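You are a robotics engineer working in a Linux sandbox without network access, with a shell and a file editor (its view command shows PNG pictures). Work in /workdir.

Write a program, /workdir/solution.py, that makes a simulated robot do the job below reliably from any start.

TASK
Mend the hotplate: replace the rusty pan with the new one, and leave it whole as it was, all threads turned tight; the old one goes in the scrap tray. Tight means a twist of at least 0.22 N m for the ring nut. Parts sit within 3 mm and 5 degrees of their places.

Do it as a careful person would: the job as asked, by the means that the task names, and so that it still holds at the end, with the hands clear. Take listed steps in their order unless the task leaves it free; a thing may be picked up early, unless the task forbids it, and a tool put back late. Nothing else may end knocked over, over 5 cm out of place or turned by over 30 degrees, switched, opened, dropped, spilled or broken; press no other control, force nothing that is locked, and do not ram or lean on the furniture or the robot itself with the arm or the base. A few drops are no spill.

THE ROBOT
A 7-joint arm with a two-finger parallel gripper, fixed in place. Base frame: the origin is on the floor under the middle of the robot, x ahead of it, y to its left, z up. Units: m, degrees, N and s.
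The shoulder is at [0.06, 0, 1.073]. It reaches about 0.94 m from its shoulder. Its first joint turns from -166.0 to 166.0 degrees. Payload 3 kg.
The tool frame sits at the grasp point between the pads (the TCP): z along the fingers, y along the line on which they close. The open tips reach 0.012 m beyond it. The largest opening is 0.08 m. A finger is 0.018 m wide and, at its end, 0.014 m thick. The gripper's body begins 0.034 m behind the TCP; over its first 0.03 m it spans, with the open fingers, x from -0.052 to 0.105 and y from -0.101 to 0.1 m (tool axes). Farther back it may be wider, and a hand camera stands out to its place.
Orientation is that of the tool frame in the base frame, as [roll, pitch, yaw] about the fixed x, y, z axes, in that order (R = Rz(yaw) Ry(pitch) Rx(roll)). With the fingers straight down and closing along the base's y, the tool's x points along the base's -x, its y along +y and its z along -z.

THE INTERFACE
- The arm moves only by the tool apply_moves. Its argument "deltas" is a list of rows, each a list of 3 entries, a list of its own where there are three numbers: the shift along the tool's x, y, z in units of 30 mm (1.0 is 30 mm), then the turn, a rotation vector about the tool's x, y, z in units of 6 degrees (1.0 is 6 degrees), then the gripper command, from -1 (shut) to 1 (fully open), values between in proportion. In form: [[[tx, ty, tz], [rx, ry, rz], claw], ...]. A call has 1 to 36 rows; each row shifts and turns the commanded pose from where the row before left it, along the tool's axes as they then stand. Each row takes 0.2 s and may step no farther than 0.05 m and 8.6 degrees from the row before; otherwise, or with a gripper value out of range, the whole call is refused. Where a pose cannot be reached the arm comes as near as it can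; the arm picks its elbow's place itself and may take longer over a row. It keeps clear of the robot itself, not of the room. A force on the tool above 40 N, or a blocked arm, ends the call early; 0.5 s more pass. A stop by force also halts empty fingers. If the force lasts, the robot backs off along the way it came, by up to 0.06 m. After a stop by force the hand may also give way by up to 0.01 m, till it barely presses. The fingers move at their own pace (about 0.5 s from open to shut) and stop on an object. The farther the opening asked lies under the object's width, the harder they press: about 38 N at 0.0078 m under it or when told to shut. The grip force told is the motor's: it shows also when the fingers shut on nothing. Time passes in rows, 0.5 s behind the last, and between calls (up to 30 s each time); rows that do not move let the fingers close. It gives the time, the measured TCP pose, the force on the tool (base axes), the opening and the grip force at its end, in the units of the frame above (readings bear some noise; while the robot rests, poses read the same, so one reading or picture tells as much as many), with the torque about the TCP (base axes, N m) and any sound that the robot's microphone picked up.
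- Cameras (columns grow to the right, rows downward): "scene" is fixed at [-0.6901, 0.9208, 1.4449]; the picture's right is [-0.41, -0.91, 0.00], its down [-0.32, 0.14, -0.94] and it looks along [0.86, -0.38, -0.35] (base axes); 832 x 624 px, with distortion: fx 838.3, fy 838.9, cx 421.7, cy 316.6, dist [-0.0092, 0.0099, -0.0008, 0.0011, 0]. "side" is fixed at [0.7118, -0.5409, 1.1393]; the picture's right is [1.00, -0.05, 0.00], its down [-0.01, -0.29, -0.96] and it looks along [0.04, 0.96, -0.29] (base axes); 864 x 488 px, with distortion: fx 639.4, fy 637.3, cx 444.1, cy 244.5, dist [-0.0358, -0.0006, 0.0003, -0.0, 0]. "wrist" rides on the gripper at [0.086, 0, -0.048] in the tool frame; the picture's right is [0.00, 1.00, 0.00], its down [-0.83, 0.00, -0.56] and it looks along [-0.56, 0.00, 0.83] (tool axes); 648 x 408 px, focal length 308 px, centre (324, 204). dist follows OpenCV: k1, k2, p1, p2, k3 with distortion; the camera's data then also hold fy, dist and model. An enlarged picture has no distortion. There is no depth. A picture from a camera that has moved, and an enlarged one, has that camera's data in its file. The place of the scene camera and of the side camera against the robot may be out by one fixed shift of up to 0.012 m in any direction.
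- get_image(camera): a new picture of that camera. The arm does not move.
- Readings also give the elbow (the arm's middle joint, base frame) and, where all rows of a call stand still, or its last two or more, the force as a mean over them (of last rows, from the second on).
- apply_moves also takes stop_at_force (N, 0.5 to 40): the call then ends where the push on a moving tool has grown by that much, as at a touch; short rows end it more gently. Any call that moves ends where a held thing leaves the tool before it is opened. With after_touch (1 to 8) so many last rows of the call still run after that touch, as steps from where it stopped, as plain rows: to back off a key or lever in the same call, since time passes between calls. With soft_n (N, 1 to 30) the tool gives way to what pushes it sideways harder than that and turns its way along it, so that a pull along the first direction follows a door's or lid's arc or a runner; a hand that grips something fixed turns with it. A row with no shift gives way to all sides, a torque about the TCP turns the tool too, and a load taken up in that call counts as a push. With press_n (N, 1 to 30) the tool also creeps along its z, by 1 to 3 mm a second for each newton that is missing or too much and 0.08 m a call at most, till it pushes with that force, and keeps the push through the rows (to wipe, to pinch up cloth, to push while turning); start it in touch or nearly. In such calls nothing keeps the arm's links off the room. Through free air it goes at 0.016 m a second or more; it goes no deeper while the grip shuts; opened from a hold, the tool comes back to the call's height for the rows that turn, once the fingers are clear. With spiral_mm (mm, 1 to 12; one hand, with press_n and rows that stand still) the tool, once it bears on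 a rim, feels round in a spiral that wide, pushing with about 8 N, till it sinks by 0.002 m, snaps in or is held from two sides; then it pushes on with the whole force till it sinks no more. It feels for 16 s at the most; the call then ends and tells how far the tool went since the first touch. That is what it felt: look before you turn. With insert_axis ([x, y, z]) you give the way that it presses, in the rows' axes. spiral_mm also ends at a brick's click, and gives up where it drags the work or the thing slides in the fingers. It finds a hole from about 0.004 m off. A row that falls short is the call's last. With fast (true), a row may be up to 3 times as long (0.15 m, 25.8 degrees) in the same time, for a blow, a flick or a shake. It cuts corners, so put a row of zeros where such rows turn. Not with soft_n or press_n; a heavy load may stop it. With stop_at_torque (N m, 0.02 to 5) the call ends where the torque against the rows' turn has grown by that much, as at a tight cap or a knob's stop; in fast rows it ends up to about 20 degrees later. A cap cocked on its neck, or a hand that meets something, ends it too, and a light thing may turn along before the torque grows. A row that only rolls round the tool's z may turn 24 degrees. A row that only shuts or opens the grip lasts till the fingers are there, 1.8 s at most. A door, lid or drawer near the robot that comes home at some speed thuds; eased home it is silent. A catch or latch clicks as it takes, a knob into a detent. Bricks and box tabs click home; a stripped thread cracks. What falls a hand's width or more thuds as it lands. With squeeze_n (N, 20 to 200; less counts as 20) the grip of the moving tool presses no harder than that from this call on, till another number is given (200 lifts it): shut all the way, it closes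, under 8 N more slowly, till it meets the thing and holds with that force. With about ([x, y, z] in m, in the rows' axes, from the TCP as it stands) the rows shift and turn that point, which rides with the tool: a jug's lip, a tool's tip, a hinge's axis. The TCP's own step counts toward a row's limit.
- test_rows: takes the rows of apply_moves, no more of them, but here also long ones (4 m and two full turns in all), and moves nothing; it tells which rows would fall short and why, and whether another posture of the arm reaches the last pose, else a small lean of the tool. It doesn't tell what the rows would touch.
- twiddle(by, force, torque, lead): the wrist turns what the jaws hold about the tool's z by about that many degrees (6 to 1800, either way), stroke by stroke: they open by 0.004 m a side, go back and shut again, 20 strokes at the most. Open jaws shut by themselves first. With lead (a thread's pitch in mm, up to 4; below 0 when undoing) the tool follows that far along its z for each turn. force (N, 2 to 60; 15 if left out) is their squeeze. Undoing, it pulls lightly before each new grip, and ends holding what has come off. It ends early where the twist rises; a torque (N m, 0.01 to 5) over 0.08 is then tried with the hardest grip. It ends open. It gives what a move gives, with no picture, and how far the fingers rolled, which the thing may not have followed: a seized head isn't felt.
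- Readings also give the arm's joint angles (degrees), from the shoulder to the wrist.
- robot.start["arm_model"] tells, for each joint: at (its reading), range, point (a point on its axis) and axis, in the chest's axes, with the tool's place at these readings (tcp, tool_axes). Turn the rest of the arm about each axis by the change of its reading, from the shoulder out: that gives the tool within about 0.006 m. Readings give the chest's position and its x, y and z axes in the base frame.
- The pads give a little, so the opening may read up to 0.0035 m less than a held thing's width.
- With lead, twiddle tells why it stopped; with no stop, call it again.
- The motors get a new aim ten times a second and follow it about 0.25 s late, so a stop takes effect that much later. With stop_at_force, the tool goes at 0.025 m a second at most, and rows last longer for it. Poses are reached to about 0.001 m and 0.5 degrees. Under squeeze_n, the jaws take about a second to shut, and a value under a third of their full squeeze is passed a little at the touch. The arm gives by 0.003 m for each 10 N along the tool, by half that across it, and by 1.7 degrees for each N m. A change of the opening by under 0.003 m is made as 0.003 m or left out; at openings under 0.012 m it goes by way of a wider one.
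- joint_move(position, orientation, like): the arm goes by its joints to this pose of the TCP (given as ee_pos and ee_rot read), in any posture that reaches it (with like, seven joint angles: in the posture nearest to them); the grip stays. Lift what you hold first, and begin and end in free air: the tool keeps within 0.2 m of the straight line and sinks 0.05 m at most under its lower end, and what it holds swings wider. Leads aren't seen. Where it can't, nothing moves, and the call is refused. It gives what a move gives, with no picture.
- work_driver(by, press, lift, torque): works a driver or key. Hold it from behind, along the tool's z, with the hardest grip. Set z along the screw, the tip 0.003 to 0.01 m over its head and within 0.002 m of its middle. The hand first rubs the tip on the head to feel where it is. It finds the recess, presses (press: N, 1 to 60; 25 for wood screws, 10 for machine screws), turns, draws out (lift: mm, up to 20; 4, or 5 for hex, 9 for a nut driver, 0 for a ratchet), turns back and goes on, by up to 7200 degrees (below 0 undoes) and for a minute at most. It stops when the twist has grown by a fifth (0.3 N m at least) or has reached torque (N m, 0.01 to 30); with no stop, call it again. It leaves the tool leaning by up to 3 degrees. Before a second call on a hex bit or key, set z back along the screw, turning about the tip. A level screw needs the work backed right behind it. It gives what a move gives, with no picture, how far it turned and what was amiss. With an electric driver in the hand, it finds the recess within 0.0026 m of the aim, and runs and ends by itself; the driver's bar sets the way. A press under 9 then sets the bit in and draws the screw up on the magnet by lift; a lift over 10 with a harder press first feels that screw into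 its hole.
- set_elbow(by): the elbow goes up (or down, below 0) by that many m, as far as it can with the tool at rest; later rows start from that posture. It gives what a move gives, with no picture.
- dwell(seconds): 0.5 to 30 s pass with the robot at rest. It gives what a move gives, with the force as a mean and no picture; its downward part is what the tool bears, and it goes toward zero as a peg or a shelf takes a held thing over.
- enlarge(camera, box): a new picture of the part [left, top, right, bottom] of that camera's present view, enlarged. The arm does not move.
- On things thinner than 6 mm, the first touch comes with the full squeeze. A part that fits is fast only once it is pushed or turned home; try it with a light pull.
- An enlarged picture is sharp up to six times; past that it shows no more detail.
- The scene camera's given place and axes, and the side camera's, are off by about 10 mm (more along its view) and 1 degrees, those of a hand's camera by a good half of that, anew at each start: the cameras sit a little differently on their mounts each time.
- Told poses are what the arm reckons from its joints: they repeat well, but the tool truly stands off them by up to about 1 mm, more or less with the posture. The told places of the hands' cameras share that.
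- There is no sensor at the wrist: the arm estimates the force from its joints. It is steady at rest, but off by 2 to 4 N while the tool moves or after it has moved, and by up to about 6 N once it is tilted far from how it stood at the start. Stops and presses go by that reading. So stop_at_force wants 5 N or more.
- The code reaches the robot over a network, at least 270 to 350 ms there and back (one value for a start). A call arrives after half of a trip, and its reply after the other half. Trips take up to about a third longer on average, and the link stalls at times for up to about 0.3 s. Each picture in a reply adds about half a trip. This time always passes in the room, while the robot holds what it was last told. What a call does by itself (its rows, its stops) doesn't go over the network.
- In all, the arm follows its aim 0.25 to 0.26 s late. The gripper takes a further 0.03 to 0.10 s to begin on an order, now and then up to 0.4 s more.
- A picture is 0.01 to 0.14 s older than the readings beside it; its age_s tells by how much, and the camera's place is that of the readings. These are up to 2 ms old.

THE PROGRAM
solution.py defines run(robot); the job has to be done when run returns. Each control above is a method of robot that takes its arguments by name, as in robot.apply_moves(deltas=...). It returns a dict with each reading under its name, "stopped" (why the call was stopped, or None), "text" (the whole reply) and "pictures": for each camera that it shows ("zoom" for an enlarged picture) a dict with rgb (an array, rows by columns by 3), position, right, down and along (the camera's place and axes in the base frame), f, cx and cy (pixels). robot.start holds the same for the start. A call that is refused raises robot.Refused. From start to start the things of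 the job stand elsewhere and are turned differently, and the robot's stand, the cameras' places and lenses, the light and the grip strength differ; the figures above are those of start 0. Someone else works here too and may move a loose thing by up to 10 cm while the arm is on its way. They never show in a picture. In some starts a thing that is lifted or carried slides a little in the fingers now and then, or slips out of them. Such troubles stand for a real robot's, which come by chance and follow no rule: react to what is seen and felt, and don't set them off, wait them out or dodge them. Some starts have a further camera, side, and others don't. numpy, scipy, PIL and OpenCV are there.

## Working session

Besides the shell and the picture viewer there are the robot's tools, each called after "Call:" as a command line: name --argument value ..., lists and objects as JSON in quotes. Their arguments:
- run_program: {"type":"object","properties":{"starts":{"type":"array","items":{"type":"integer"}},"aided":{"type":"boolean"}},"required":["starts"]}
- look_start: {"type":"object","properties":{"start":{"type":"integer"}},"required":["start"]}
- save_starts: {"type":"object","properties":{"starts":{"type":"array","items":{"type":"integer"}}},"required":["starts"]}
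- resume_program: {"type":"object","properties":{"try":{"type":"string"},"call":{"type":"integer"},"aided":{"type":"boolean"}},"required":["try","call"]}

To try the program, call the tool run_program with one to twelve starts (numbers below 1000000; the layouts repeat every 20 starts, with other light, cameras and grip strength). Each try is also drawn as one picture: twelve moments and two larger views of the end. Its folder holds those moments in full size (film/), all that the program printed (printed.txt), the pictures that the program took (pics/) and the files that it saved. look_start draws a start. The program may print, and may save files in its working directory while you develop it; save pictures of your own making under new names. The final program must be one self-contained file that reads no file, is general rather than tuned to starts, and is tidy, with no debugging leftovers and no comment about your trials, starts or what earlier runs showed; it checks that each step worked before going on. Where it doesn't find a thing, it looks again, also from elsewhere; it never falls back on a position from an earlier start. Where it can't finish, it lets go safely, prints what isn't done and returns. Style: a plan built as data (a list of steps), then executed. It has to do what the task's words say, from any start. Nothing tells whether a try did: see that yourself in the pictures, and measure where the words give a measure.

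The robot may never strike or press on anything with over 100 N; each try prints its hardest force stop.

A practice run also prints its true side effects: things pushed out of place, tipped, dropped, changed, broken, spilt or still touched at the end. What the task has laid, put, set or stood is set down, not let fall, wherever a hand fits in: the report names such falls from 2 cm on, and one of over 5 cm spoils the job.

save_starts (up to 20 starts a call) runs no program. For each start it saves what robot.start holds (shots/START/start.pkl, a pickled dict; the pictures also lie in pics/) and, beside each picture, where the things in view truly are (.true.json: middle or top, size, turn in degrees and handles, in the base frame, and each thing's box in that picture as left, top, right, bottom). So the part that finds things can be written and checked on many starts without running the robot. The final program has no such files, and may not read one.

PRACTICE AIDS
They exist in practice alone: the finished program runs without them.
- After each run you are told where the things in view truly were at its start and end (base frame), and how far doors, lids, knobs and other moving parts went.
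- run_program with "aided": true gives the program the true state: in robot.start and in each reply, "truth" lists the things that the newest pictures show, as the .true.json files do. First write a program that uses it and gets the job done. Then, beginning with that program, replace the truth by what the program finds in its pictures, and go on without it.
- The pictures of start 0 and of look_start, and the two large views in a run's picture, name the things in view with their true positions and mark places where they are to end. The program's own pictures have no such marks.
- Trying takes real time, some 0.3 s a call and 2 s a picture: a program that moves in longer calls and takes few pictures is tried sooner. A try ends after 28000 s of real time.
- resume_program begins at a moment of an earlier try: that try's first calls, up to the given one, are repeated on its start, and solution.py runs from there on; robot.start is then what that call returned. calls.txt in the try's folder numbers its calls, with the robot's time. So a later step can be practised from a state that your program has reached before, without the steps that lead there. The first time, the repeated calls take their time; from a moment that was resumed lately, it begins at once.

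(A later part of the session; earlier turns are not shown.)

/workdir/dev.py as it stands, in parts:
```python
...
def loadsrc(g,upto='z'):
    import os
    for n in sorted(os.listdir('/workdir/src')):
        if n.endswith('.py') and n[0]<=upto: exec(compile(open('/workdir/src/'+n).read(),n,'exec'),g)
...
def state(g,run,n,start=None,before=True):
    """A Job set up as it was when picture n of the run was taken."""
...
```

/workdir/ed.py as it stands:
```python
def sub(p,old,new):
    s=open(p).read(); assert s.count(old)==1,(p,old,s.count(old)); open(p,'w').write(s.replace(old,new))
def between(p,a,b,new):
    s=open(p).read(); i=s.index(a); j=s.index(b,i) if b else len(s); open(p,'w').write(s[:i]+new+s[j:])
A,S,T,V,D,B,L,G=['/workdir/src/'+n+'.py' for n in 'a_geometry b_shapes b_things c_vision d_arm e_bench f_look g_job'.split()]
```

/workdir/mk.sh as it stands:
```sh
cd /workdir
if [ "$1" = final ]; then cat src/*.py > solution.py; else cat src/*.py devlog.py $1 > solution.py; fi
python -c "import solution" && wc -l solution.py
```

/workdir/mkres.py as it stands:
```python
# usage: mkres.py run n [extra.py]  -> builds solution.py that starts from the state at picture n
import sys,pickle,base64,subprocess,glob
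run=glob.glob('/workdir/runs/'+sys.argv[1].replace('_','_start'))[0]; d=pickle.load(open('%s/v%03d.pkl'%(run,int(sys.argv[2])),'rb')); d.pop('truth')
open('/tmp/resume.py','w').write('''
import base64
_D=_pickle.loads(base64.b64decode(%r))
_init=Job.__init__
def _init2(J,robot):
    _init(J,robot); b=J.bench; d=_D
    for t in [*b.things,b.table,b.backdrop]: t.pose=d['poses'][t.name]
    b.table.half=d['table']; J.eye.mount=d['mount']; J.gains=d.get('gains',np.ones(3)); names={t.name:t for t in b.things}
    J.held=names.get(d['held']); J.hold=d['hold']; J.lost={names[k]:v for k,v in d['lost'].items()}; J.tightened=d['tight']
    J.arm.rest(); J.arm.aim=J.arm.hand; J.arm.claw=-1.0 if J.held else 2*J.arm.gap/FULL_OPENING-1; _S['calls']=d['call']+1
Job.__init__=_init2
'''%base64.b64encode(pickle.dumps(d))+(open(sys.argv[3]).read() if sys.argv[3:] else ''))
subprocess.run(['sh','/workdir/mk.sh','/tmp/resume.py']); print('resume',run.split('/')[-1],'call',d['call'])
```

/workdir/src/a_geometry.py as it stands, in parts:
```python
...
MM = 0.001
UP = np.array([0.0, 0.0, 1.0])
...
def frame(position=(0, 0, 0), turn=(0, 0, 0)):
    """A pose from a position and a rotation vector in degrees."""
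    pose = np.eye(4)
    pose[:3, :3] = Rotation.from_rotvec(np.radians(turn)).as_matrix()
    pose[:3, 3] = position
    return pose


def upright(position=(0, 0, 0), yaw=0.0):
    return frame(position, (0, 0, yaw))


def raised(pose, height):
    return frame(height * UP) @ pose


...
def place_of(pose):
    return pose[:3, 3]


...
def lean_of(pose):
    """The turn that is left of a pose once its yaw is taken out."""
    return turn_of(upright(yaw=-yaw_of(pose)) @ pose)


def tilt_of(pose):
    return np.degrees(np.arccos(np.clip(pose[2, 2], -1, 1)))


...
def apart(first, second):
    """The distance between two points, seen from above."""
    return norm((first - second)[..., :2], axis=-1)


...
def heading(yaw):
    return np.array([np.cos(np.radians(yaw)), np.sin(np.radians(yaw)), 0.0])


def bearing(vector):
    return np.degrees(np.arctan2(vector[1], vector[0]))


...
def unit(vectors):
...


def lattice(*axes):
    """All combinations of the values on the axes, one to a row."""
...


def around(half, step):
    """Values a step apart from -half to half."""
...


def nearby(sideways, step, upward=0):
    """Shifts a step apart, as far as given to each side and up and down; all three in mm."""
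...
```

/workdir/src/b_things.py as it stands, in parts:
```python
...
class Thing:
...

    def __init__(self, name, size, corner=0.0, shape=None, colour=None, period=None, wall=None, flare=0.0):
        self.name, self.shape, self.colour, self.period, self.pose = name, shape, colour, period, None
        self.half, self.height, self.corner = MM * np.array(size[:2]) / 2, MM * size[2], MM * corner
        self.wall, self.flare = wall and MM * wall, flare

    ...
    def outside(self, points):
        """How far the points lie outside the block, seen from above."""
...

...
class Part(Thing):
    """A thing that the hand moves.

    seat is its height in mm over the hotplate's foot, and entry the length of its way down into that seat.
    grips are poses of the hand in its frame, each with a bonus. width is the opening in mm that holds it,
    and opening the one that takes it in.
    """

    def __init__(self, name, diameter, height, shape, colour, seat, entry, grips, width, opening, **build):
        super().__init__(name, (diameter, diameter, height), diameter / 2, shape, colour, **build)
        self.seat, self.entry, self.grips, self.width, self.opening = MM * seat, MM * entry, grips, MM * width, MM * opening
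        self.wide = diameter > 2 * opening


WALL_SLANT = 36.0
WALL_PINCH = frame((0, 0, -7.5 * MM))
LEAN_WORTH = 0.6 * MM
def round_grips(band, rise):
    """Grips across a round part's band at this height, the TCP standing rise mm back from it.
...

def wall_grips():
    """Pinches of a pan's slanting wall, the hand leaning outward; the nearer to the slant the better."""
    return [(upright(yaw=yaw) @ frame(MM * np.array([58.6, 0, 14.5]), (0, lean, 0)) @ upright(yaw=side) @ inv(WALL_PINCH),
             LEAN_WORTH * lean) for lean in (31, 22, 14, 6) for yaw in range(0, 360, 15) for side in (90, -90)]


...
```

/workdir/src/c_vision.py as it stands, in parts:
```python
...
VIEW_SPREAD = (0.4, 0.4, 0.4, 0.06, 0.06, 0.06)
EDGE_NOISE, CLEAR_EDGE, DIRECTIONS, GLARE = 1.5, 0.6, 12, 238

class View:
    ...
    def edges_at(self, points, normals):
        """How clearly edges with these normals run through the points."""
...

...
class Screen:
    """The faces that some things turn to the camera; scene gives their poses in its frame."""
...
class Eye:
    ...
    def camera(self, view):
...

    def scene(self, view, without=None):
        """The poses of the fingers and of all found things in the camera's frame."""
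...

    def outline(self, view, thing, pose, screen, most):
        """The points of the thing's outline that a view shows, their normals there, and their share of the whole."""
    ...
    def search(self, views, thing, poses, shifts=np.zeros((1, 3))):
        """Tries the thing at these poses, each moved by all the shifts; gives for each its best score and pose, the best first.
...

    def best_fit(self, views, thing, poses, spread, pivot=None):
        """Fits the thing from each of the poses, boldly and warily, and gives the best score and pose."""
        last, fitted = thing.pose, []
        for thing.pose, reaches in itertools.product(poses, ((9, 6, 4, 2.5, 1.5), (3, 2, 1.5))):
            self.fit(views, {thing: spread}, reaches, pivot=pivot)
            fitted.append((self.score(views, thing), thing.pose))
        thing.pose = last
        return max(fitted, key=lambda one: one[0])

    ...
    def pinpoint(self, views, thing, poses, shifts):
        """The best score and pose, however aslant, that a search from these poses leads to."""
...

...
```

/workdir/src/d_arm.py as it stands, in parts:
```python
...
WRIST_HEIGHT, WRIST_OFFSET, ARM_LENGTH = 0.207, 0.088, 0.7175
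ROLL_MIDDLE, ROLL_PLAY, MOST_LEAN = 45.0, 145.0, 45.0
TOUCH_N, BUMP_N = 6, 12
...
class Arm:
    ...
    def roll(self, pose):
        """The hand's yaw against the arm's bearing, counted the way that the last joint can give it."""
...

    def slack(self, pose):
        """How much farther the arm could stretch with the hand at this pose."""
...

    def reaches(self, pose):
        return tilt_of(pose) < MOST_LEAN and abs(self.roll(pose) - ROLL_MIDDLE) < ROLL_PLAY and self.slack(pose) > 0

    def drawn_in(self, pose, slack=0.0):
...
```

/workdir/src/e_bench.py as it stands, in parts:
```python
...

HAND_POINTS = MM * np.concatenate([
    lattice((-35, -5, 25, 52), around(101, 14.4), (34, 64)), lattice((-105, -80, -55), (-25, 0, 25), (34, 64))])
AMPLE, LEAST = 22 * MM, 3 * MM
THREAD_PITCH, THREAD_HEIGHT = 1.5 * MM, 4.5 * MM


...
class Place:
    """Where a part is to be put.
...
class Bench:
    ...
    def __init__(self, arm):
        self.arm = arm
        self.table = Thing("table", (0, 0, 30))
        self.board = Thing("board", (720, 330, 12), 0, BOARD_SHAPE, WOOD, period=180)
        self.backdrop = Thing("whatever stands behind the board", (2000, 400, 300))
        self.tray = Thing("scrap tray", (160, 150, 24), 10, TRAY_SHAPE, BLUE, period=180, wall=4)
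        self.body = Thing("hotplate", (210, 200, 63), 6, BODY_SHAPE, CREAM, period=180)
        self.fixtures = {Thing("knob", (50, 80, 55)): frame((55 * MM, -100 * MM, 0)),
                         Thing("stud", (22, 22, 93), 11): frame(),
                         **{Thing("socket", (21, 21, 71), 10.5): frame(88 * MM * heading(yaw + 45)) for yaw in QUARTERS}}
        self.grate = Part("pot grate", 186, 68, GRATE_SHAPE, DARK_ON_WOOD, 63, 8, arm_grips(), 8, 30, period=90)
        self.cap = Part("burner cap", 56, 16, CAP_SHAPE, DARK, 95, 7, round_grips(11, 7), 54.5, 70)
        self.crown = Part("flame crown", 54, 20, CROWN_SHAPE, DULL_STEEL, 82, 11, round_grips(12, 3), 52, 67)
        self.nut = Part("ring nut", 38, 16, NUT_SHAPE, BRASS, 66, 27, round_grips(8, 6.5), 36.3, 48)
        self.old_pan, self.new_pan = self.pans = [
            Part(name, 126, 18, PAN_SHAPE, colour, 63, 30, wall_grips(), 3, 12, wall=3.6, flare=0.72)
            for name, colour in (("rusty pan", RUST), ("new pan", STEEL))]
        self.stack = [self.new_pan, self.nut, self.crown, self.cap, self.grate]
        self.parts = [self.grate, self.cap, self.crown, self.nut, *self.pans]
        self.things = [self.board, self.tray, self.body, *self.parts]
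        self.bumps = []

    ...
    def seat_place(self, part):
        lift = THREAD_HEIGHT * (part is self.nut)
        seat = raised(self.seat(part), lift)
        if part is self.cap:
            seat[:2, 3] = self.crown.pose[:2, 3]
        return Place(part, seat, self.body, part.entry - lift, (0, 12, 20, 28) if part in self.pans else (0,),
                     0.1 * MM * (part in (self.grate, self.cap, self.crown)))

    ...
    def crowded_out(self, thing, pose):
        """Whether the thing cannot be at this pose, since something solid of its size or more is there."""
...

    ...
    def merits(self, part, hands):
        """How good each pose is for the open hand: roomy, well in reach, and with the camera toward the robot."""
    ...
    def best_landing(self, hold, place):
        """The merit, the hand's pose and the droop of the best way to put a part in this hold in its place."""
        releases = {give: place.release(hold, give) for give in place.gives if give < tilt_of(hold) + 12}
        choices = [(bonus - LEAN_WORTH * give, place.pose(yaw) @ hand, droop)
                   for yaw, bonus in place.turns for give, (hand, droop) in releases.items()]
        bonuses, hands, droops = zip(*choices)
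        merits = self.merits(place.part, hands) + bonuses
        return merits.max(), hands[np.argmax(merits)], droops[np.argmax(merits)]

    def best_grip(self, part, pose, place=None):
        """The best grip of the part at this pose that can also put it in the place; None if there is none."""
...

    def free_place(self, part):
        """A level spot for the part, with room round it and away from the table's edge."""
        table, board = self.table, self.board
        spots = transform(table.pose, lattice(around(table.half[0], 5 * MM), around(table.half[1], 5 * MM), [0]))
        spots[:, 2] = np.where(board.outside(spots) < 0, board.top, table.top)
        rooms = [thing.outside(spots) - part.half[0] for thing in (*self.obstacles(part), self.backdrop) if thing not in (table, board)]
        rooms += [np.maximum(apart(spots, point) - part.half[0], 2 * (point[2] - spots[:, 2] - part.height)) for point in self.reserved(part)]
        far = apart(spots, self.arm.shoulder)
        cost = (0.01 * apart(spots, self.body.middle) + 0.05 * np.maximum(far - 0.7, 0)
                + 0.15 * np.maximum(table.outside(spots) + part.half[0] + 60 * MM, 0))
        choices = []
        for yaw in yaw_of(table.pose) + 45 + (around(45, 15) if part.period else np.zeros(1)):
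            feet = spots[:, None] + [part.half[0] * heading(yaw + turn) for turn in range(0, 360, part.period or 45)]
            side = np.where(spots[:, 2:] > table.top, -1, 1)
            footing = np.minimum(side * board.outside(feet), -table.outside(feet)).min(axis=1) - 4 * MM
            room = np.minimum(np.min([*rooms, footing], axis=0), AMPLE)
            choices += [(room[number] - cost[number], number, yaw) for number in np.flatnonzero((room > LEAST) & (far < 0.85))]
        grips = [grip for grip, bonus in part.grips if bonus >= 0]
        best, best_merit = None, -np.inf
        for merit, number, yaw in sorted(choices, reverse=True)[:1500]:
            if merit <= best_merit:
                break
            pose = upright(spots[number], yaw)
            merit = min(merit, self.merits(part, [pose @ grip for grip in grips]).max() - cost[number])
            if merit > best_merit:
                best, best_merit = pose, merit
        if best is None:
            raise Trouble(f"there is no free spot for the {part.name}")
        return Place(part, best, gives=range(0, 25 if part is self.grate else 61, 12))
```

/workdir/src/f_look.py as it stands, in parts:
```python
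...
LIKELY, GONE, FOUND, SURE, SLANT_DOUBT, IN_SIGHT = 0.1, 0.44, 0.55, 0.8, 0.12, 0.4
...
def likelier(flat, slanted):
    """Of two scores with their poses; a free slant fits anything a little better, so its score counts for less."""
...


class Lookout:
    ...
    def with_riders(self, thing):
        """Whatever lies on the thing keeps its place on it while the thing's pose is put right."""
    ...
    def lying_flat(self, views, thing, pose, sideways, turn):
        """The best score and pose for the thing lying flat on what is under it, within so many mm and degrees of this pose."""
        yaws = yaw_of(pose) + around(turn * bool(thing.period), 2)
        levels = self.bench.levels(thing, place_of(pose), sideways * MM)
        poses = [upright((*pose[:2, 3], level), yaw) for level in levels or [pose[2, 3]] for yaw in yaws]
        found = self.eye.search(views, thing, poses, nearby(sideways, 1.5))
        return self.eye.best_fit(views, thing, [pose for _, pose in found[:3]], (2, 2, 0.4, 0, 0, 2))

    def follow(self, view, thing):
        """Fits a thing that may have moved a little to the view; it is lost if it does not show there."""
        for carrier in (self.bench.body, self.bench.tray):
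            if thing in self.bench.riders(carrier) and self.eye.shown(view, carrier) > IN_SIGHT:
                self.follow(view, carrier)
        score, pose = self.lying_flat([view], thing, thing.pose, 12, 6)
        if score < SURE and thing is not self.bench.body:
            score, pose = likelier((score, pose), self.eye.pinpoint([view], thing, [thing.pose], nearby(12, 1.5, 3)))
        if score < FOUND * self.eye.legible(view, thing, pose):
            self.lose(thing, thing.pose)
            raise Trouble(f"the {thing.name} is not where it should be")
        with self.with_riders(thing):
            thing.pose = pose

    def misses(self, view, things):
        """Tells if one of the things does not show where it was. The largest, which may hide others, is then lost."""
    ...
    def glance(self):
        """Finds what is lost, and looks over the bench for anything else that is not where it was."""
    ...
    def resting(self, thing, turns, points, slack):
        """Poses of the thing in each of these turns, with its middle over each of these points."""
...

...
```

```bash
cd /workdir; grep -v "every row" runs/048_start0/printed.txt | cut -c1-900 | sed 's/would fall short: //' | awk '{print substr($0,1,(NR<3?1500:150))}' | head -50
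```

```text
{'at': [27.87, -26.73, 0.31, 142.43, 0.13, 64.35, 27.92], 'range': [[-164.0, 164.0], [-99.0, 99.0], [-164.0, 164.0], [6.0, 174.0], [-164.0, 164.0], [-33.0, 179.0], [-209.0, 119.0]], 'point': [[0.06, 0.0, 0.0], [0.06, 0.0, 0.0], [-0.0656, -0.0664, 0.2822], [-0.0007, -0.0316, 0.3193], [0.336, 0.1483, 0.2271], [0.336, 0.1483, 0.2271], [0.4136, 0.1897, 0.12]], 'axis': [[0.0, 0.0, 1.0], [-0.4675, 0.884, 0.0], [-0.3976, -0.2102, 0.8932], [-0.4718, 0.8817, -0.0025], [0.795, 0.4241, -0.4338], [-0.4709, 0.8822, -0.0004], [-0.0007, -0.0008, -1.0]], 'slides': [False, False, False, False, False, False, False], 'tcp': [0.4135, 0.1896, 0.02], 'tool_axes': [[-1.0, -0.0031, 0.0007], [-0.0031, 1.0, -0.0008], [-0.0007, -0.0008, -1.0]]}
0.45 58 
   180: row 15, 16 (row 15: joint 5 at its end (1 is at the shoulder); short by 0.0 m and 3.0 degrees; no clear posture reaches the last pose from her
0.45 -36 
0.55 58 
   180: row 16 (row 16: joint 5 at its end (1 is at the shoulder); short by 0.0 m and 6.0 degrees; no clear posture reaches the last pose from here; i
0.55 -36 
0.65 58 
   -30: row 10, 11 (row 10: the arm is stretched; short by 0.0 m and 5.0 degrees; no clear posture reaches the last pose from here; it does with the t
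   0: row 8, 9, 10 (row 8: the arm is stretched; short by 0.001 m and 3.0 degrees; no clear posture reaches the last pose from here)
   30: row 9, 10 (row 9: the arm is stretched; short by 0.0 m and 5.0 degrees; no clear posture reaches the last pose from here; it does with the tool
0.65 -36 
0.75 58 
   -60: row 10, 11, 12, 13 (row 10: the arm is stretched; short by 0.001 m and 10.0 degrees; no clear posture reaches the last pose from here)
   -30: row 6, 7, 8, 9, 10, 11 (row 6: the arm is stretched; short by 0.0 m and 5.0 degrees; no clear posture reaches the last pose from here)
   0: row 5, 6, 7, 8, 9, 10 (row 5: the arm is stretched; short by 0.0 m and 7.0 degrees; no clear posture reaches the last pose from here)
   30: row 5, 6, 7, 8, 9, 10 (row 5: the arm is stretched; short by 0.001 m and 5.0 degrees; no clear posture reaches the last pose from here)
   60: row 7, 8, 9, 10 (row 7: the arm is stretched; short by 0.002 m and 9.0 degrees; no clear posture reaches the last pose from here)
0.75 -36 
   120: row 12, 13 (row 12: the arm is stretched; short by 0.002 m and 4.0 degrees; no clear posture reaches the last pose from here; it does with the
   150: row 12, 13, 14, 15 (row 12: the arm is stretched; short by 0.0 m and 6.0 degrees; no clear posture reaches the last pose from here)
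   180: row 12, 13, 14, 15, 16 (row 12: the arm is stretched; short by 0.001 m and 3.0 degrees; no clear posture reaches the last pose from here)
spot [400.1 674.4 734.4]
0 False [-0.3  0.2 12.6] [-0. -0.  0.] [42.0, 70.5, 34.2, 64.1, -39.5, 56.3, 16.2]
-10 False [ 0.2  0.3 13.7] [ -0. -10.   0.] [39.6, 65.4, 31.3, 76.2, -43.4, 39.7, 21.5]
-20 False [ 0.7 -0.8 15. ] [ -0.2 -20.    0. ] [40.4, 62.0, 25.7, 83.7, -49.3, 23.9, 29.4]
-25 False [ 0.  -0.7 15.1] [ -0. -25.   0.] [42.7, 60.7, 20.9, 86.0, -52.3, 15.6, 34.6]
-30 False [-0.2 -0.3 15.3] [ -0.1 -29.8  -0. ] [46.7, 59.8, 14.4, 87.0, -55.5, 7.7, 41.2]
-35 False [-1.1  0.5 15.1] [ -0.2 -35.1  -0. ] [54.4, 59.6, 3.0, 86.9, -58.9, -2.4, 51.2]
-40 False [-1.3 -0.3 24.1] [ -0.1 -40.    0. ] [67.3, 60.2, -14.6, 87.7, -56.0, -14.2, 60.8]
-45 False [-0.6 -0.2 32.9] [  0.  -44.9  -0. ] [78.0, 63.5, -28.4, 90.0, -44.5, -24.4, 60.9]
```

```bash
cd /workdir; export OMP_NUM_THREADS=1 OPENBLAS_NUM_THREADS=1; grep -H "examine \(burner cap\|flame crown\)" runs/03[4-9]*/log.txt runs/04*/log.txt | cut -c1-170 | grep True; cat > t30.py <<'E'
from dev import *
g={}; loadsrc(g); globals().update(g)
np.set_printoptions(precision=1,suppress=True)
def both(run,ns,name):
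    J,d,names=state(g,run,ns[-1]); views=[state(g,run,n)[0].view for n in ns]
    t=names[name]; pose=t.pose; mid=t.middle; out=[]
    for turn in (np.eye(4),frame(turn=(180,0,0))):
        poses=J.resting(t,[turn],[mid],24*MM)
        found=J.eye.search(views,t,poses,nearby(24,1.5))
        s,p=J.eye.best_fit(views,t,[p for _,p in found[:3]],(2,2,0.4,0,0,2))
        s2,p2=J.eye.best_fit(views,t,[p],(3,3,5,0,0,2))
        out.append('%.2f (free %.2f dz %.1f)'%(s,s2,(p2[2,3]-p[2,3])/MM))
    print(run[-12:],ns,name,'up',out[0],'down',out[1])
if __name__=='__main__':
    for run,ns in (('045_start324',[61,62]),('045_start324',[59]),('045_start324',[64]),('045_start347',[63,64]),('045_start347',[66]),('045_start347',[68,69]),('045_start347',[71])):
        both('/workdir/runs/'+run,ns,'burner cap')
E
python t30.py
```

```text
runs/038_start202/log.txt: 762.6   v54 examine flame crown True flat 0.88 at [792.6 285.3 757.6] tilt 0.0 ERR [-0.4  0.3  0.6] cpu 0
runs/038_start227/log.txt: 802.8   v60 examine burner cap True flat 0.98 at [683.7  71.  754.6] tilt 0.0 ERR [ 0.7 -1.  -0.4] cpu 0
runs/038_start227/log.txt: 847.5   v65 examine burner cap True flat 0.98 at [684.2  71.3 754.7] tilt 0.0 ERR [ 0.2 -0.7 -0.3] cpu 0
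runs/038_start233/log.txt: 222.5   v28 examine burner cap True flat 0.62 at [688.8 267.5 763.2] tilt 34.1 ERR [-0.2  0.5 -0.8] cpu 3
runs/038_start233/log.txt: 879.4   v68 examine flame crown True flat 0.95 at [514.2 320.  756.8] tilt 0.0 ERR [ 0.2  1.  -0.2] cpu 0
runs/038_start240/log.txt:1496.0   v164 examine flame crown True flat 0.49 at [246.4 625.3 737.1] tilt 15.1 ERR [-997.6 2728.3  710.1] cpu 2
runs/038_start240/log.txt:2489.1   v280 examine flame crown True flat 0.30 at [225.5 704.7 752.4] tilt 69.1 ERR [-1018.5  2807.7   725.4] cpu 2
runs/038_start240/log.txt:2512.2   v283 examine burner cap True flat 0.79 at [431.4 582.  744.9] tilt 0.0 ERR [ 0.4 -3.  -6.1] cpu 3
runs/038_start240/log.txt:6520.4   v745 examine flame crown True flat 0.29 at [172.4 652.3 753.9] tilt 64.8 ERR [-1071.6  2755.3   726.9] cpu 2
runs/038_start240/log.txt:6597.6   v753 examine flame crown True flat 0.05 at [182.2 638.3 754.2] tilt 60.2 ERR [-1061.8  2741.3   727.2] cpu 2
runs/039_start101/log.txt: 261.8   v29 examine flame crown True flat 0.65 at [564.  295.5 832.6] tilt 36.4 ERR [-0.  -0.5 -0.4] cpu 3
runs/040_start303/log.txt: 807.7   v55 examine flame crown True flat 0.92 at [152.9 680.2 745.6] tilt 0.0 ERR [-0.1 -0.8  0.6] cpu 0
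runs/040_start305/log.txt: 260.3   v29 examine flame crown True flat 0.96 at [657.4 342.9 840.2] tilt 0.0 ERR [ 0.4 -0.1  1.2] cpu 0
runs/040_start318/log.txt: 224.2   v26 examine burner cap True flat 0.97 at [693.6 135.6 754.5] tilt 0.0 ERR [-0.4 -0.4 -0.5] cpu 0
runs/045_start324/log.txt: 917.8   v62 examine burner cap True flat 0.86 at [708.7 214.6 754.1] tilt 0.0 ERR [-1.3 -1.4 -0.9] cpu 0
runs/045_start334/log.txt: 855.6   v66 examine burner cap True flat 0.73 at [743.7 290.8 821.8] tilt 21.1 ERR [-0.3  0.8 -1.2] cpu 3
runs/045_start347/log.txt: 899.4   v64 examine burner cap True flat 0.97 at [671.1 125.9 754.6] tilt 0.0 ERR [ 0.1 -1.1 -0.4] cpu 0
runs/045_start347/log.txt: 949.9   v69 examine burner cap True flat 0.87 at [689.3 138.2 754.6] tilt 0.0 ERR [-1.7  0.2 -0.4] cpu 0
045_start324 [61, 62] burner cap up 0.86 (free 0.98 dz -5.6) down 0.93 (free 0.93 dz -0.6)
045_start324 [59] burner cap up 0.99 (free 0.99 dz -0.3) down 0.61 (free 0.68 dz 4.7)
045_start324 [64] burner cap up 0.83 (free 0.98 dz -4.4) down 0.90 (free 0.90 dz 0.5)
045_start347 [63, 64] burner cap up 0.97 (free 0.97 dz -1.7) down 0.67 (free 0.68 dz 2.4)
045_start347 [66] burner cap up 0.97 (free 0.97 dz -0.7) down 0.65 (free 0.74 dz 4.0)
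045_start347 [68, 69] burner cap up 0.87 (free 0.97 dz -6.2) down 0.89 (free 0.89 dz -1.1)
045_start347 [71] burner cap up 0.81 (free 0.98 dz -7.0) down 0.87 (free 0.87 dz -1.6)
```

```bash
cd /workdir; export OMP_NUM_THREADS=1 OPENBLAS_NUM_THREADS=1; cp -r src old/src_045; python - <<'E'
from ed import *
sub(T,'''    grips are poses of the hand in its frame, each with a bonus. width is the opening in mm that holds it,
    and opening the one that takes it in.
    """

    def __init__(self, name, diameter, height, shape, colour, seat, entry, grips, width, opening, **build):
        super().__init__(name, (diameter, diameter, height), diameter / 2, shape, colour, **build)
        self.seat, self.entry, self.grips, self.width, self.opening = MM * seat, MM * entry, grips, MM * width, MM * opening
        self.wide = diameter > 2 * opening
''','''    grips are poses of the hand in its frame, each with a bonus. width is the opening in mm that holds it,
    and opening the one that takes it in. A part with a waist has much the same outline when it is turned over at that height.
    """

    def __init__(self, name, diameter, height, shape, colour, seat, entry, grips, width, opening, waist=None, **build):
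        super().__init__(name, (diameter, diameter, height), diameter / 2, shape, colour, **build)
        self.seat, self.entry, self.grips, self.width, self.opening = MM * seat, MM * entry, grips, MM * width, MM * opening
        self.wide, self.waist = diameter > 2 * opening, waist and MM * waist
''')
sub(T,'''    def __init__(self, name, size, corner=0.0, shape=None, colour=None, period=None, wall=None, flare=0.0):
''','''    waist = None

    def __init__(self, name, size, corner=0.0, shape=None, colour=None, period=None, wall=None, flare=0.0):
''')
sub(T,'''def wall_grips():''','''def overturned_grips(height):
    """Grips across a round part of this height that lies upside down; the farther the hand leans, the farther it can turn it."""
    return [(overturned(height * MM / 2) @ upright(16.5 * MM * UP, yaw) @ frame(turn=(0, lean, 0)), -0.5 * LEAN_WORTH * abs(lean))
            for lean in (-30, -12, 0, 12, 24, TURNING_LEAN) for yaw in range(0, 360, 15)]


def wall_grips():''')
sub(T,'''WALL_SLANT = 36.0
''','''WALL_SLANT, TURNING_LEAN = 36.0, 48
''')
sub(A,'''def raised(pose, height):''','''def overturned(height):
    """A half turn about a level axis at this height."""
    return frame(2 * height * UP, (180, 0, 0))


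def raised(pose, height):''')
sub(V,'''    def best_fit(self''','''    def evidence(self, views, thing, pose):
        """How much outline the views bear out for the thing at this pose, less what they belie."""
        outlines = [self.outline(view, thing, inv(self.camera(view)) @ pose, Screen(self.scene(view, thing)), 1000) for view in views]
        return sum(np.sum(view.edges_at(points, normals) - CHANCE_EDGE) for view, (points, normals, _) in zip(views, outlines))

    def way_up(self, views, thing, pose):
        """The pose, or its turned-over twin if the edges within the thing's outline speak for that."""
        if thing.waist is None:
            return pose
        same, twin = (self.best_fit(views, thing, [one], (3, 3, 5, 1, 1, 0))[1] for one in (pose, pose @ overturned(thing.waist)))
        return twin if self.evidence(views, thing, twin) > self.evidence(views, thing, same) else pose

    def best_fit(self''')
sub(V,"EDGE_NOISE, CLEAR_EDGE, DIRECTIONS, GLARE = 1.5, 0.6, 12, 238","EDGE_NOISE, CLEAR_EDGE, CHANCE_EDGE, DIRECTIONS, GLARE = 1.5, 0.6, 0.35, 12, 238")
sub(B,"round_grips(11, 7), 54.5, 70)","round_grips(11, 7) + overturned_grips(16), 54.5, 70, 10.7)")
sub(B,"round_grips(12, 3), 52, 67)","round_grips(12, 3) + overturned_grips(20), 52, 67, 12.5)")
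E
cat > t31.py <<'E'
from dev import *
import re
g={}; loadsrc(g); globals().update(g)
np.set_printoptions(precision=1,suppress=True)
def side(run,ns,name,pose=None):
    J,d,names=state(g,run,ns[-1]); views=[state(g,run,n)[0].view for n in ns]
    t=names[name]; J.eye.mount=d['mount']
    if t.pose is None: return None
    for c in (J.bench.body,):
        pass
    sc,pose=J.lying_flat(views,t,t.pose,12 if len(ns)==1 else 24,6)
    if sc<SURE: sc,pose=likelier((sc,pose),J.eye.pinpoint(views,t,[t.pose],nearby(12,1.5,3)))
    if sc<FOUND: return None
    two=[J.eye.best_fit(views,t,[one],(3,3,5,1,1,0)) for one in (pose,pose@overturned(t.waist))]
    ev=[J.eye.evidence(views,t,p) for _,p in two]
    return sc,ev[0],ev[1],ev[1]/ev[0],tilt_of(pose)
if __name__=='__main__':
  out=[]
  for run in sorted(glob.glob('/workdir/runs/'+sys.argv[1])):
    for m in re.finditer(r'v(\d+) (follow|examine) (burner cap|flame crown) (?!False)',open(run+'/log.txt').read()):
        n=int(m[1]); ns=[n] if m[2]=='follow' else [n-1,n]
        if n>100: continue
        r=side(run,ns,m[3])
        if r: out.append((m[3],r[3],run[-12:],ns,r))
  for name in ('burner cap','flame crown'):
    o=sorted([x for x in out if x[0]==name],key=lambda x:-x[1]); print(name,len(o),'median %.2f'%np.median([x[1] for x in o]))
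    for x in o[:14]: print('  ',x[2],x[3],' '.join('%.2f'%v for v in x[4]))
E
(python t31.py '045*' > /tmp/a.txt & python t31.py '040*' > /tmp/b.txt; wait); cat /tmp/a.txt /tmp/b.txt
```

```text
burner cap 59 median 0.81
   045_start324 [67] 0.93 80.17 116.23 1.45 0.00
   045_start324 [61, 62] 0.86 183.01 253.78 1.39 0.00
   045_start324 [64] 0.85 86.62 114.43 1.32 0.00
   045_start347 [74] 0.97 85.66 111.61 1.30 0.00
   045_start347 [68, 69] 0.87 184.31 239.47 1.30 0.00
   045_start347 [71] 0.83 88.30 111.70 1.27 0.00
   045_start347 [66] 0.97 90.75 86.98 0.96 0.00
   045_start334 [65, 66] 0.79 170.44 152.88 0.90 16.74
   045_start331 [59] 0.98 90.15 80.65 0.89 0.00
   045_start331 [25] 0.98 89.52 79.78 0.89 0.00
   045_start331 [22] 0.95 85.12 74.83 0.88 0.00
   045_start331 [61] 0.96 87.03 75.61 0.87 0.00
   045_start329 [57] 0.96 87.03 74.15 0.85 0.00
   045_start329 [24] 0.98 90.17 76.71 0.85 0.00
flame crown 48 median 0.61
   045_start335 [52] 0.95 170.35 111.05 0.65 0.00
   045_start335 [26] 0.96 173.93 112.85 0.65 0.00
   045_start329 [51] 0.95 183.54 117.19 0.64 0.00
   045_start332 [26] 0.95 165.31 105.53 0.64 0.00
   045_start327 [26] 0.97 172.40 109.88 0.64 0.00
   045_start331 [29] 0.91 169.25 107.81 0.64 0.00
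   045_start329 [28] 0.95 184.81 117.61 0.64 0.00
   045_start331 [27] 0.96 168.32 107.08 0.64 0.00
   045_start329 [26] 0.96 171.33 108.86 0.64 0.00
   045_start320 [58] 0.96 167.77 106.36 0.63 0.00
   045_start345 [55] 0.95 168.71 106.78 0.63 0.00
   045_start345 [26] 0.97 170.86 107.78 0.63 0.00
   045_start329 [53] 0.94 163.51 102.06 0.62 0.00
   045_start332 [55] 0.89 151.38 93.87 0.62 0.00
burner cap 48 median 0.84
   040_start308 [54] 0.98 90.31 85.48 0.95 0.00
   040_start303 [25] 0.98 87.74 79.89 0.91 0.00
   040_start303 [61] 0.98 89.95 81.13 0.90 0.00
   040_start312 [25] 0.97 87.22 77.57 0.89 0.00
   040_start308 [24] 0.98 90.36 80.05 0.89 0.00
   040_start301 [24] 0.98 88.41 78.07 0.88 0.00
   040_start301 [55] 0.98 90.10 79.33 0.88 0.00
   040_start303 [63] 0.95 85.28 74.79 0.88 0.00
   040_start312 [62] 0.98 88.31 77.34 0.88 0.00
   040_start312 [64] 0.95 85.10 74.07 0.87 0.00
   040_start303 [23] 0.93 82.18 71.34 0.87 0.00
   040_start318 [22] 0.95 83.08 72.04 0.87 0.00
   040_start319 [55] 0.98 90.46 78.37 0.87 0.00
   040_start319 [24] 0.96 88.32 76.25 0.86 0.00
flame crown 51 median 0.62
   040_start305 [28, 29] 0.96 344.90 278.98 0.81 0.00
   040_start303 [54, 55] 0.92 356.74 269.72 0.76 0.00
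   040_start310 [26] 0.95 166.07 114.67 0.69 0.00
   040_start306 [51] 0.87 160.22 107.14 0.67 0.00
   040_start303 [59] 0.93 164.20 107.99 0.66 0.00
   040_start301 [51] 0.92 172.42 113.21 0.66 0.00
   040_start303 [27] 0.95 165.26 108.07 0.65 0.00
   040_start319 [53] 0.93 161.56 105.47 0.65 0.00
   040_start319 [51] 0.90 170.05 110.66 0.65 0.00
   040_start317 [26] 0.97 171.94 111.44 0.65 0.00
   040_start312 [27] 0.96 168.10 108.92 0.65 0.00
   040_start301 [28] 0.93 175.70 113.78 0.65 0.00
   040_start317 [55] 0.95 166.27 107.51 0.65 0.00
   040_start306 [28] 0.86 158.24 102.07 0.65 0.00
```

```bash
cd /workdir; export OMP_NUM_THREADS=1 OPENBLAS_NUM_THREADS=1; python - <<'E'
from ed import *
sub(V,"1.5, 0.6, 0.35, 12, 238","1.5, 0.6, 0.5, 12, 238")
sub(B,'''HAND_POINTS = MM * np.concatenate([
    lattice((-35, -5, 25, 52), around(101, 14.4), (34, 64)), lattice((-105, -80, -55), (-25, 0, 25), (34, 64))])
''','''HAND_POINTS = MM * np.concatenate([
    lattice((-32, 0, 32), around(101, 14.4), (35, 64)),
    *(lattice([x], (-25, 0, 25), [z]) for x, z in ((52, 44), (52, 70), (-55, 60), (-73, 50), (-90, 44), (-105, 58))),
    *([radius * heading(yaw) + z * UP for yaw in range(0, 360, 45)] for radius, z in ((55, 100), (55, 150), (75, 200)))])
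''')
sub(B,"(0, 12, 20, 28) if part in self.pans else (0,),","(0, 12, 20, 28) if part in self.pans else (0,),")
sub(B,'''        """A level spot for the part, with room round it and away from the table's edge."""
''','''        """A level spot for the part, with room round it and away from the table's edge.

        A small part may come down there aslant and topple upright. One that is upside down is stood on its
        rim, or else put down as it is, where the hand has room to lean over it.
        """
''')
sub(B,'''        grips = [grip for grip, bonus in part.grips if bonus >= 0]
''','''        grips, gives = [grip for grip, bonus in part.grips if bonus >= 0], range(0, 25 if part is self.grate else 61, 12)
        if upside_down:
            grips, gives = [upright(20 * MM * UP, yaw) @ frame(turn=(0, TURNING_LEAN, 0)) for yaw in range(0, 360, 15)], (90, 93, 96, 156, 168, 180)
''')
sub(B,"return Place(part, best, gives=range(0, 25 if part is self.grate else 61, 12))","return Place(part, best, gives=gives)")
sub(B,"def free_place(self, part):","def free_place(self, part, upside_down=False):")
sub(D,"ROLL_MIDDLE, ROLL_PLAY, MOST_LEAN = 45.0, 145.0, 45.0","ROLL_MIDDLE, ROLL_PLAY, MOST_LEAN, MOST_INWARD_LEAN = 45.0, 145.0, 58.0, 42.0")
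sub(D,'''        return tilt_of(pose) < MOST_LEAN and abs(self.roll(pose) - ROLL_MIDDLE) < ROLL_PLAY and self.slack(pose) > 0
''','''        inward = np.degrees(np.arctan2(-pose[:3, 2] @ heading(self.bearing(pose)), pose[2, 2]))
        return (tilt_of(pose) < MOST_LEAN and inward < MOST_INWARD_LEAN
                and abs(self.roll(pose) - ROLL_MIDDLE) < ROLL_PLAY and self.slack(pose) > 0)
''')
sub(L,'''        poses = [upright((*pose[:2, 3], level), yaw) for level in levels or [pose[2, 3]] for yaw in yaws]
''','''        side = overturned(thing.height / 2) if pose[2, 2] < 0 else np.eye(4)
        poses = [upright((*pose[:2, 3], level), yaw) @ side for level in levels or [pose[2, 3]] for yaw in yaws]
''')
sub(L,'''        with self.with_riders(thing):
            thing.pose = pose

''','''        with self.with_riders(thing):
            thing.pose = self.eye.way_up([view], thing, pose)

''')
sub(L,'''        thing.pose = pose
        return score > FOUND and not self.bench.crowded_out(thing, pose)
''','''        thing.pose = self.eye.way_up(views, thing, pose)
        return score > FOUND and not self.bench.crowded_out(thing, thing.pose)
''')
E
grep -n "free_place" src/*.py
```

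```text
src/e_bench.py:199:    def free_place(self, part, upside_down=False):
src/g_job.py:124:            self.put(bench.free_place(self.held))
src/g_job.py:127:                place = bench.free_place(part)
src/g_job.py:130:            place = bench.free_place(part)
src/g_job.py:136:        self.carry(part, self.bench.free_place(part))
```

```bash
cd /workdir; export OMP_NUM_THREADS=1 OPENBLAS_NUM_THREADS=1; python - <<'E'
from ed import *
sub(B,"def free_place(self, part, upside_down=False):","def free_place(self, part):")
sub(B,'''        grips, gives = [grip for grip, bonus in part.grips if bonus >= 0], range(0, 25 if part is self.grate else 61, 12)
        if upside_down:
            grips, gives = [upright(20 * MM * UP, yaw) @ frame(turn=(0, TURNING_LEAN, 0)) for yaw in range(0, 360, 15)], (90, 93, 96, 156, 168, 180)
''','''        grips = [grip for grip, bonus in part.grips if bonus >= 0]
        if part.pose is not None and tilt_of(part.pose) > 120:
            grips = [upright(20 * MM * UP, yaw) @ frame(turn=(0, TURNING_LEAN, 0)) for yaw in range(0, 360, 15)]
''')
sub(B,"return Place(part, best, gives=gives)","""gives = [*range(0, 25 if part is self.grate else 61, 12), *(ON_ITS_RIM + ON_ITS_HEAD) * bool(part.waist)]
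        return Place(part, best, gives=gives)""")
sub(B,"AMPLE, LEAST = 22 * MM, 3 * MM\n","AMPLE, LEAST = 22 * MM, 3 * MM\nON_ITS_RIM, ON_ITS_HEAD = (90, 93, 96), (156, 168, 180)\n")
sub(T,"-0.5 * LEAN_WORTH * abs(lean))\n            for lean in (-30,","LEAN_WORTH * (abs(lean) / 2 - 30))\n            for lean in (-30,")
E
cat > t32.py <<'E'
from dev import *
import re
g={}; loadsrc(g); globals().update(g)
np.set_printoptions(precision=0,suppress=True)
rng=np.random.default_rng(0)
for run in sorted(glob.glob('/workdir/runs/'+sys.argv[1])):
    log=open(run+'/log.txt').read()
    for name in ('flame crown','burner cap'):
        m=re.search(r'v(\d+) glance[^\n]*\n[^\n]*STEP\[\d+\] fit '+name,log)
        if not m: continue
        J,d,names=state(g,run,int(m[1])); b=J.bench; part=names[name]; 
        # drop it beside the hotplate, on the side of its parking place
        way=unit((part.middle-b.body.middle)*(1,1,0)); r=0.1
        while b.body.outside(b.body.middle+r*way)<34*MM: r+=0.002
        p=b.body.middle+r*way; p[2]=b.board.top
        part.pose=upright(p)@overturned(part.height/2); s=''
        t0=time.process_time()
        for k in range(3):
            place=b.free_place(part); grip=b.best_grip(part,part.pose,place)
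            if grip is None: s+=' NO GRIP'; break
            hand=part.pose@grip; hold=inv(grip); merit,landing,droop=b.best_landing(hold,place)
            tilt=tilt_of(landing@hold)
            s+=' | pick %.0f roll %.0f m %.0f put %.0f roll %.0f m %.0f tilt %.0f far %.2f'%(lean_of(hand)[1],J.arm.roll(hand),b.merits(part,[hand])[0]/MM,lean_of(landing)[1],J.arm.roll(landing),b.merits(part,[landing])[0]/MM,tilt,apart(place_of(landing),J.arm.shoulder))
            if tilt<120: break
            part.pose=place.pose()@overturned(part.height/2)
        print(run[-3:],name[-4:],s,'cpu %.0f'%(time.process_time()-t0),flush=True)
E
(python t32.py '045*' > /tmp/a.txt 2>&1 & python t32.py '040*' > /tmp/b.txt 2>&1; wait); cat /tmp/a.txt /tmp/b.txt
```

```text
320 rown  | pick 48 roll 66 m -40 put -36 roll 92 m 17 tilt 96 far 0.70 cpu 0
320  cap  | pick 48 roll -76 m 15 put -36 roll 107 m 24 tilt 96 far 0.70 cpu 0
322 rown  | pick -30 roll 114 m 21 put 54 roll -77 m 24 tilt 96 far 0.65 cpu 1
322  cap  | pick 48 roll -62 m 17 put -36 roll 102 m 24 tilt 96 far 0.67 cpu 1
324 rown  | pick -30 roll 118 m 14 put 54 roll -84 m 24 tilt 96 far 0.61 cpu 1
324  cap  | pick 48 roll -63 m 17 put -36 roll 102 m 24 tilt 96 far 0.70 cpu 1
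327 rown  | pick 48 roll -76 m 14 put -36 roll 105 m 24 tilt 96 far 0.69 cpu 1
327  cap  | pick 48 roll -58 m 17 put -36 roll 106 m 24 tilt 96 far 0.68 cpu 1
329 rown  | pick -30 roll 122 m 8 put 54 roll -90 m 22 tilt 96 far 0.75 cpu 1
329  cap  | pick -30 roll 108 m 21 put 54 roll -85 m 24 tilt 96 far 0.70 cpu 1
331 rown  | pick 48 roll -71 m 17 put -36 roll 94 m 24 tilt 96 far 0.65 cpu 1
331  cap  | pick 48 roll 52 m -46 put -36 roll 94 m 24 tilt 96 far 0.64 cpu 0
332 rown  | pick 12 roll 91 m -42 put -12 roll 70 m 25 tilt 156 far 0.72 | pick 48 roll -95 m 17 put -36 roll 70 m 25 tilt 96 far 0.72 cpu 1
332  cap  | pick 48 roll -97 m 8 put -36 roll 70 m 25 tilt 96 far 0.72 cpu 0
334 rown  | pick -30 roll 26 m -34 put 54 roll -98 m 24 tilt 96 far 0.73 cpu 1
334  cap  | pick 48 roll -92 m 17 put -36 roll 60 m 25 tilt 96 far 0.70 cpu 1
335 rown  | pick -30 roll -0 m 16 put 54 roll -85 m 24 tilt 96 far 0.70 cpu 1
335  cap  | pick 48 roll -68 m 17 put -36 roll 95 m 24 tilt 96 far 0.70 cpu 1
341 rown  | pick -30 roll 113 m 13 put 54 roll -78 m 24 tilt 96 far 0.58 cpu 1
341  cap  | pick 48 roll -68 m 17 put -36 roll 100 m 24 tilt 96 far 0.63 cpu 1
345 rown  | pick 48 roll 93 m -38 put -36 roll 104 m 24 tilt 96 far 0.70 cpu 0
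345  cap  | pick 48 roll 93 m -38 put -36 roll 104 m 24 tilt 96 far 0.70 cpu 0
347 rown  | pick 48 roll -76 m 14 put -36 roll 106 m 24 tilt 96 far 0.68 cpu 1
347  cap  | pick 48 roll -58 m 17 put -36 roll 107 m 24 tilt 96 far 0.66 cpu 1
301 rown  | pick -30 roll 98 m -2 put 54 roll -92 m 24 tilt 96 far 0.56 cpu 1
301  cap  | pick 48 roll -68 m 17 put -36 roll 100 m 24 tilt 96 far 0.62 cpu 1
303 rown  | pick 48 roll 81 m -45 put -36 roll 95 m 24 tilt 96 far 0.66 cpu 1
303  cap  | pick 48 roll -70 m 17 put -36 roll 96 m 24 tilt 96 far 0.61 cpu 1
305 rown  | pick 48 roll 93 m -37 put -36 roll 103 m 24 tilt 96 far 0.70 cpu 0
305  cap  | pick 48 roll 78 m -37 put -36 roll 103 m 24 tilt 96 far 0.70 cpu 0
306 rown  | pick -30 roll 116 m 11 put 54 roll -71 m 25 tilt 96 far 0.65 cpu 0
306  cap  | pick 48 roll -65 m 17 put -36 roll 101 m 24 tilt 96 far 0.68 cpu 0
308 rown  | pick -30 roll 118 m 10 put 54 roll -70 m 22 tilt 96 far 0.69 cpu 1
308  cap  | pick 48 roll -60 m 17 put -36 roll 103 m 24 tilt 96 far 0.64 cpu 1
310 rown  | pick 48 roll 89 m -31 put -36 roll -24 m 26 tilt 96 far 0.70 cpu 1
310  cap  | pick 48 roll -66 m 16 put -36 roll 100 m 24 tilt 96 far 0.70 cpu 1
312 rown  | pick 12 roll 91 m -44 put -12 roll 70 m 25 tilt 156 far 0.72 | pick 48 roll -95 m 17 put -36 roll 70 m 25 tilt 96 far 0.72 cpu 1
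312  cap  | pick 48 roll -97 m 6 put -36 roll 70 m 25 tilt 96 far 0.72 cpu 0
313 rown  | pick -30 roll 18 m -14 put 54 roll -83 m 24 tilt 96 far 0.70 cpu 1
313  cap  | pick 48 roll -69 m 17 put -36 roll 97 m 24 tilt 96 far 0.70 cpu 1
316 rown  | pick -30 roll 76 m 18 put 54 roll -72 m 22 tilt 96 far 0.70 cpu 1
316  cap  | pick 48 roll -89 m 17 put -36 roll 106 m 24 tilt 96 far 0.70 cpu 1
317 rown  | pick -30 roll -85 m -6 put 54 roll -92 m 24 tilt 96 far 0.70 cpu 1
317  cap  | pick -30 roll 115 m 18 put 54 roll -92 m 24 tilt 96 far 0.69 cpu 1
318 rown  | pick -30 roll 113 m 21 put 54 roll -96 m 24 tilt 96 far 0.71 cpu 1
318  cap  | pick 48 roll -66 m 17 put -36 roll 100 m 24 tilt 96 far 0.70 cpu 1
319 rown  | pick -30 roll 101 m 21 put 54 roll -91 m 24 tilt 96 far 0.57 cpu 1
319  cap  | pick 48 roll -65 m 17 put -36 roll 88 m 24 tilt 96 far 0.59 cpu 1
```

```bash
cd /workdir; export OMP_NUM_THREADS=1 OPENBLAS_NUM_THREADS=1; python - <<'E'
from ed import *
sub(B,"choices = [(bonus - LEAN_WORTH * give, place","choices = [(bonus - LEAN_WORTH * min(give, 120), place")
E
python t32.py '045*' | cut -c1-170; python mkres.py 045_324 60
```

```text
320 rown  | pick 48 roll 66 m -40 put -36 roll 92 m 17 tilt 96 far 0.70 cpu 0
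320  cap  | pick 48 roll -76 m 15 put -36 roll 107 m 24 tilt 96 far 0.70 cpu 0
322 rown  | pick -30 roll 114 m 21 put 54 roll -77 m 24 tilt 96 far 0.65 cpu 1
322  cap  | pick 48 roll -62 m 17 put -36 roll 102 m 24 tilt 96 far 0.67 cpu 1
324 rown  | pick -30 roll 118 m 14 put 54 roll -84 m 24 tilt 96 far 0.61 cpu 1
324  cap  | pick 48 roll -63 m 17 put -36 roll 102 m 24 tilt 96 far 0.70 cpu 1
327 rown  | pick 48 roll -76 m 14 put -36 roll 105 m 24 tilt 96 far 0.69 cpu 1
327  cap  | pick 48 roll -58 m 17 put -36 roll 106 m 24 tilt 96 far 0.68 cpu 1
329 rown  | pick -30 roll 122 m 8 put 54 roll -90 m 22 tilt 96 far 0.75 cpu 0
329  cap  | pick -30 roll 108 m 21 put 54 roll -85 m 24 tilt 96 far 0.70 cpu 0
331 rown  | pick 48 roll -71 m 17 put -36 roll 94 m 24 tilt 96 far 0.65 cpu 0
331  cap  | pick 48 roll 52 m -46 put -36 roll 94 m 24 tilt 96 far 0.64 cpu 0
332 rown  | pick 12 roll 91 m -42 put -12 roll 70 m 25 tilt 156 far 0.72 | pick 48 roll -95 m 17 put -36 roll 70 m 25 tilt 96 far 0.72 cpu 1
332  cap  | pick 48 roll -97 m 8 put -36 roll 70 m 25 tilt 96 far 0.72 cpu 0
334 rown  | pick -30 roll 26 m -34 put 54 roll -98 m 24 tilt 96 far 0.73 cpu 1
334  cap  | pick 48 roll -92 m 17 put -36 roll 60 m 25 tilt 96 far 0.70 cpu 1
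335 rown  | pick -30 roll -0 m 16 put 54 roll -85 m 24 tilt 96 far 0.70 cpu 1
335  cap  | pick 48 roll -68 m 17 put -36 roll 95 m 24 tilt 96 far 0.70 cpu 1
341 rown  | pick -30 roll 113 m 13 put 54 roll -78 m 24 tilt 96 far 0.58 cpu 1
341  cap  | pick 48 roll -68 m 17 put -36 roll 100 m 24 tilt 96 far 0.63 cpu 1
345 rown  | pick 48 roll 93 m -38 put -36 roll 104 m 24 tilt 96 far 0.70 cpu 0
345  cap  | pick 48 roll 93 m -38 put -36 roll 104 m 24 tilt 96 far 0.70 cpu 0
347 rown  | pick 48 roll -76 m 14 put -36 roll 106 m 24 tilt 96 far 0.68 cpu 1
347  cap  | pick 48 roll -58 m 17 put -36 roll 107 m 24 tilt 96 far 0.66 cpu 1
1618 solution.py
resume 045_start324 call 370
```

Call:
resume_program --try "045_start324" --call 370 --aided true

```text
start 324: the program ran to its end; ended at 1123 s after 105 calls; force stops 0; side effects: none; picture: runs/049_start324/film.png
truly, at the start (base frame, m): hotplate middle [0.631, 0.349, 0.793], turned -43.0 degrees; new pan middle [0.814, 0.232, 0.756], turned -39.0 degrees; flame crown middle [0.632, 0.349, 0.839], turned -43.0 degrees; burner cap middle [0.632, 0.349, 0.85], turned -43.0 degrees; pot grate middle [0.632, 0.349, 0.844], turned -43.0 degrees; ring nut middle [0.632, 0.349, 0.821], turned -43.0 degrees; rusty pan middle [0.632, 0.349, 0.819], turned -43.0 degrees; scrap tray top [0.439, 0.454, 0.751], turned -44.0 degrees; maple pastry board middle [0.605, 0.309, 0.741], turned -44.0 degrees; scrap tray middle [0.439, 0.454, 0.759], turned -44.0 degrees
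truly, at the end (base frame, m): hotplate middle [0.629, 0.349, 0.793], turned -43.0 degrees; new pan middle [0.63, 0.351, 0.819], turned 18.0 degrees; flame crown middle [0.63, 0.351, 0.839], turned -47.0 degrees; burner cap middle [0.63, 0.351, 0.85], turned -118.0 degrees; pot grate middle [0.63, 0.351, 0.844], turned -43.0 degrees; ring nut middle [0.63, 0.35, 0.821], turned -17.0 degrees; rusty pan middle [0.439, 0.454, 0.76], turned 14.0 degrees; scrap tray top [0.439, 0.454, 0.751], turned -44.0 degrees
Trouble: the burner cap is not where it should be.
The hotplate is mended.
```

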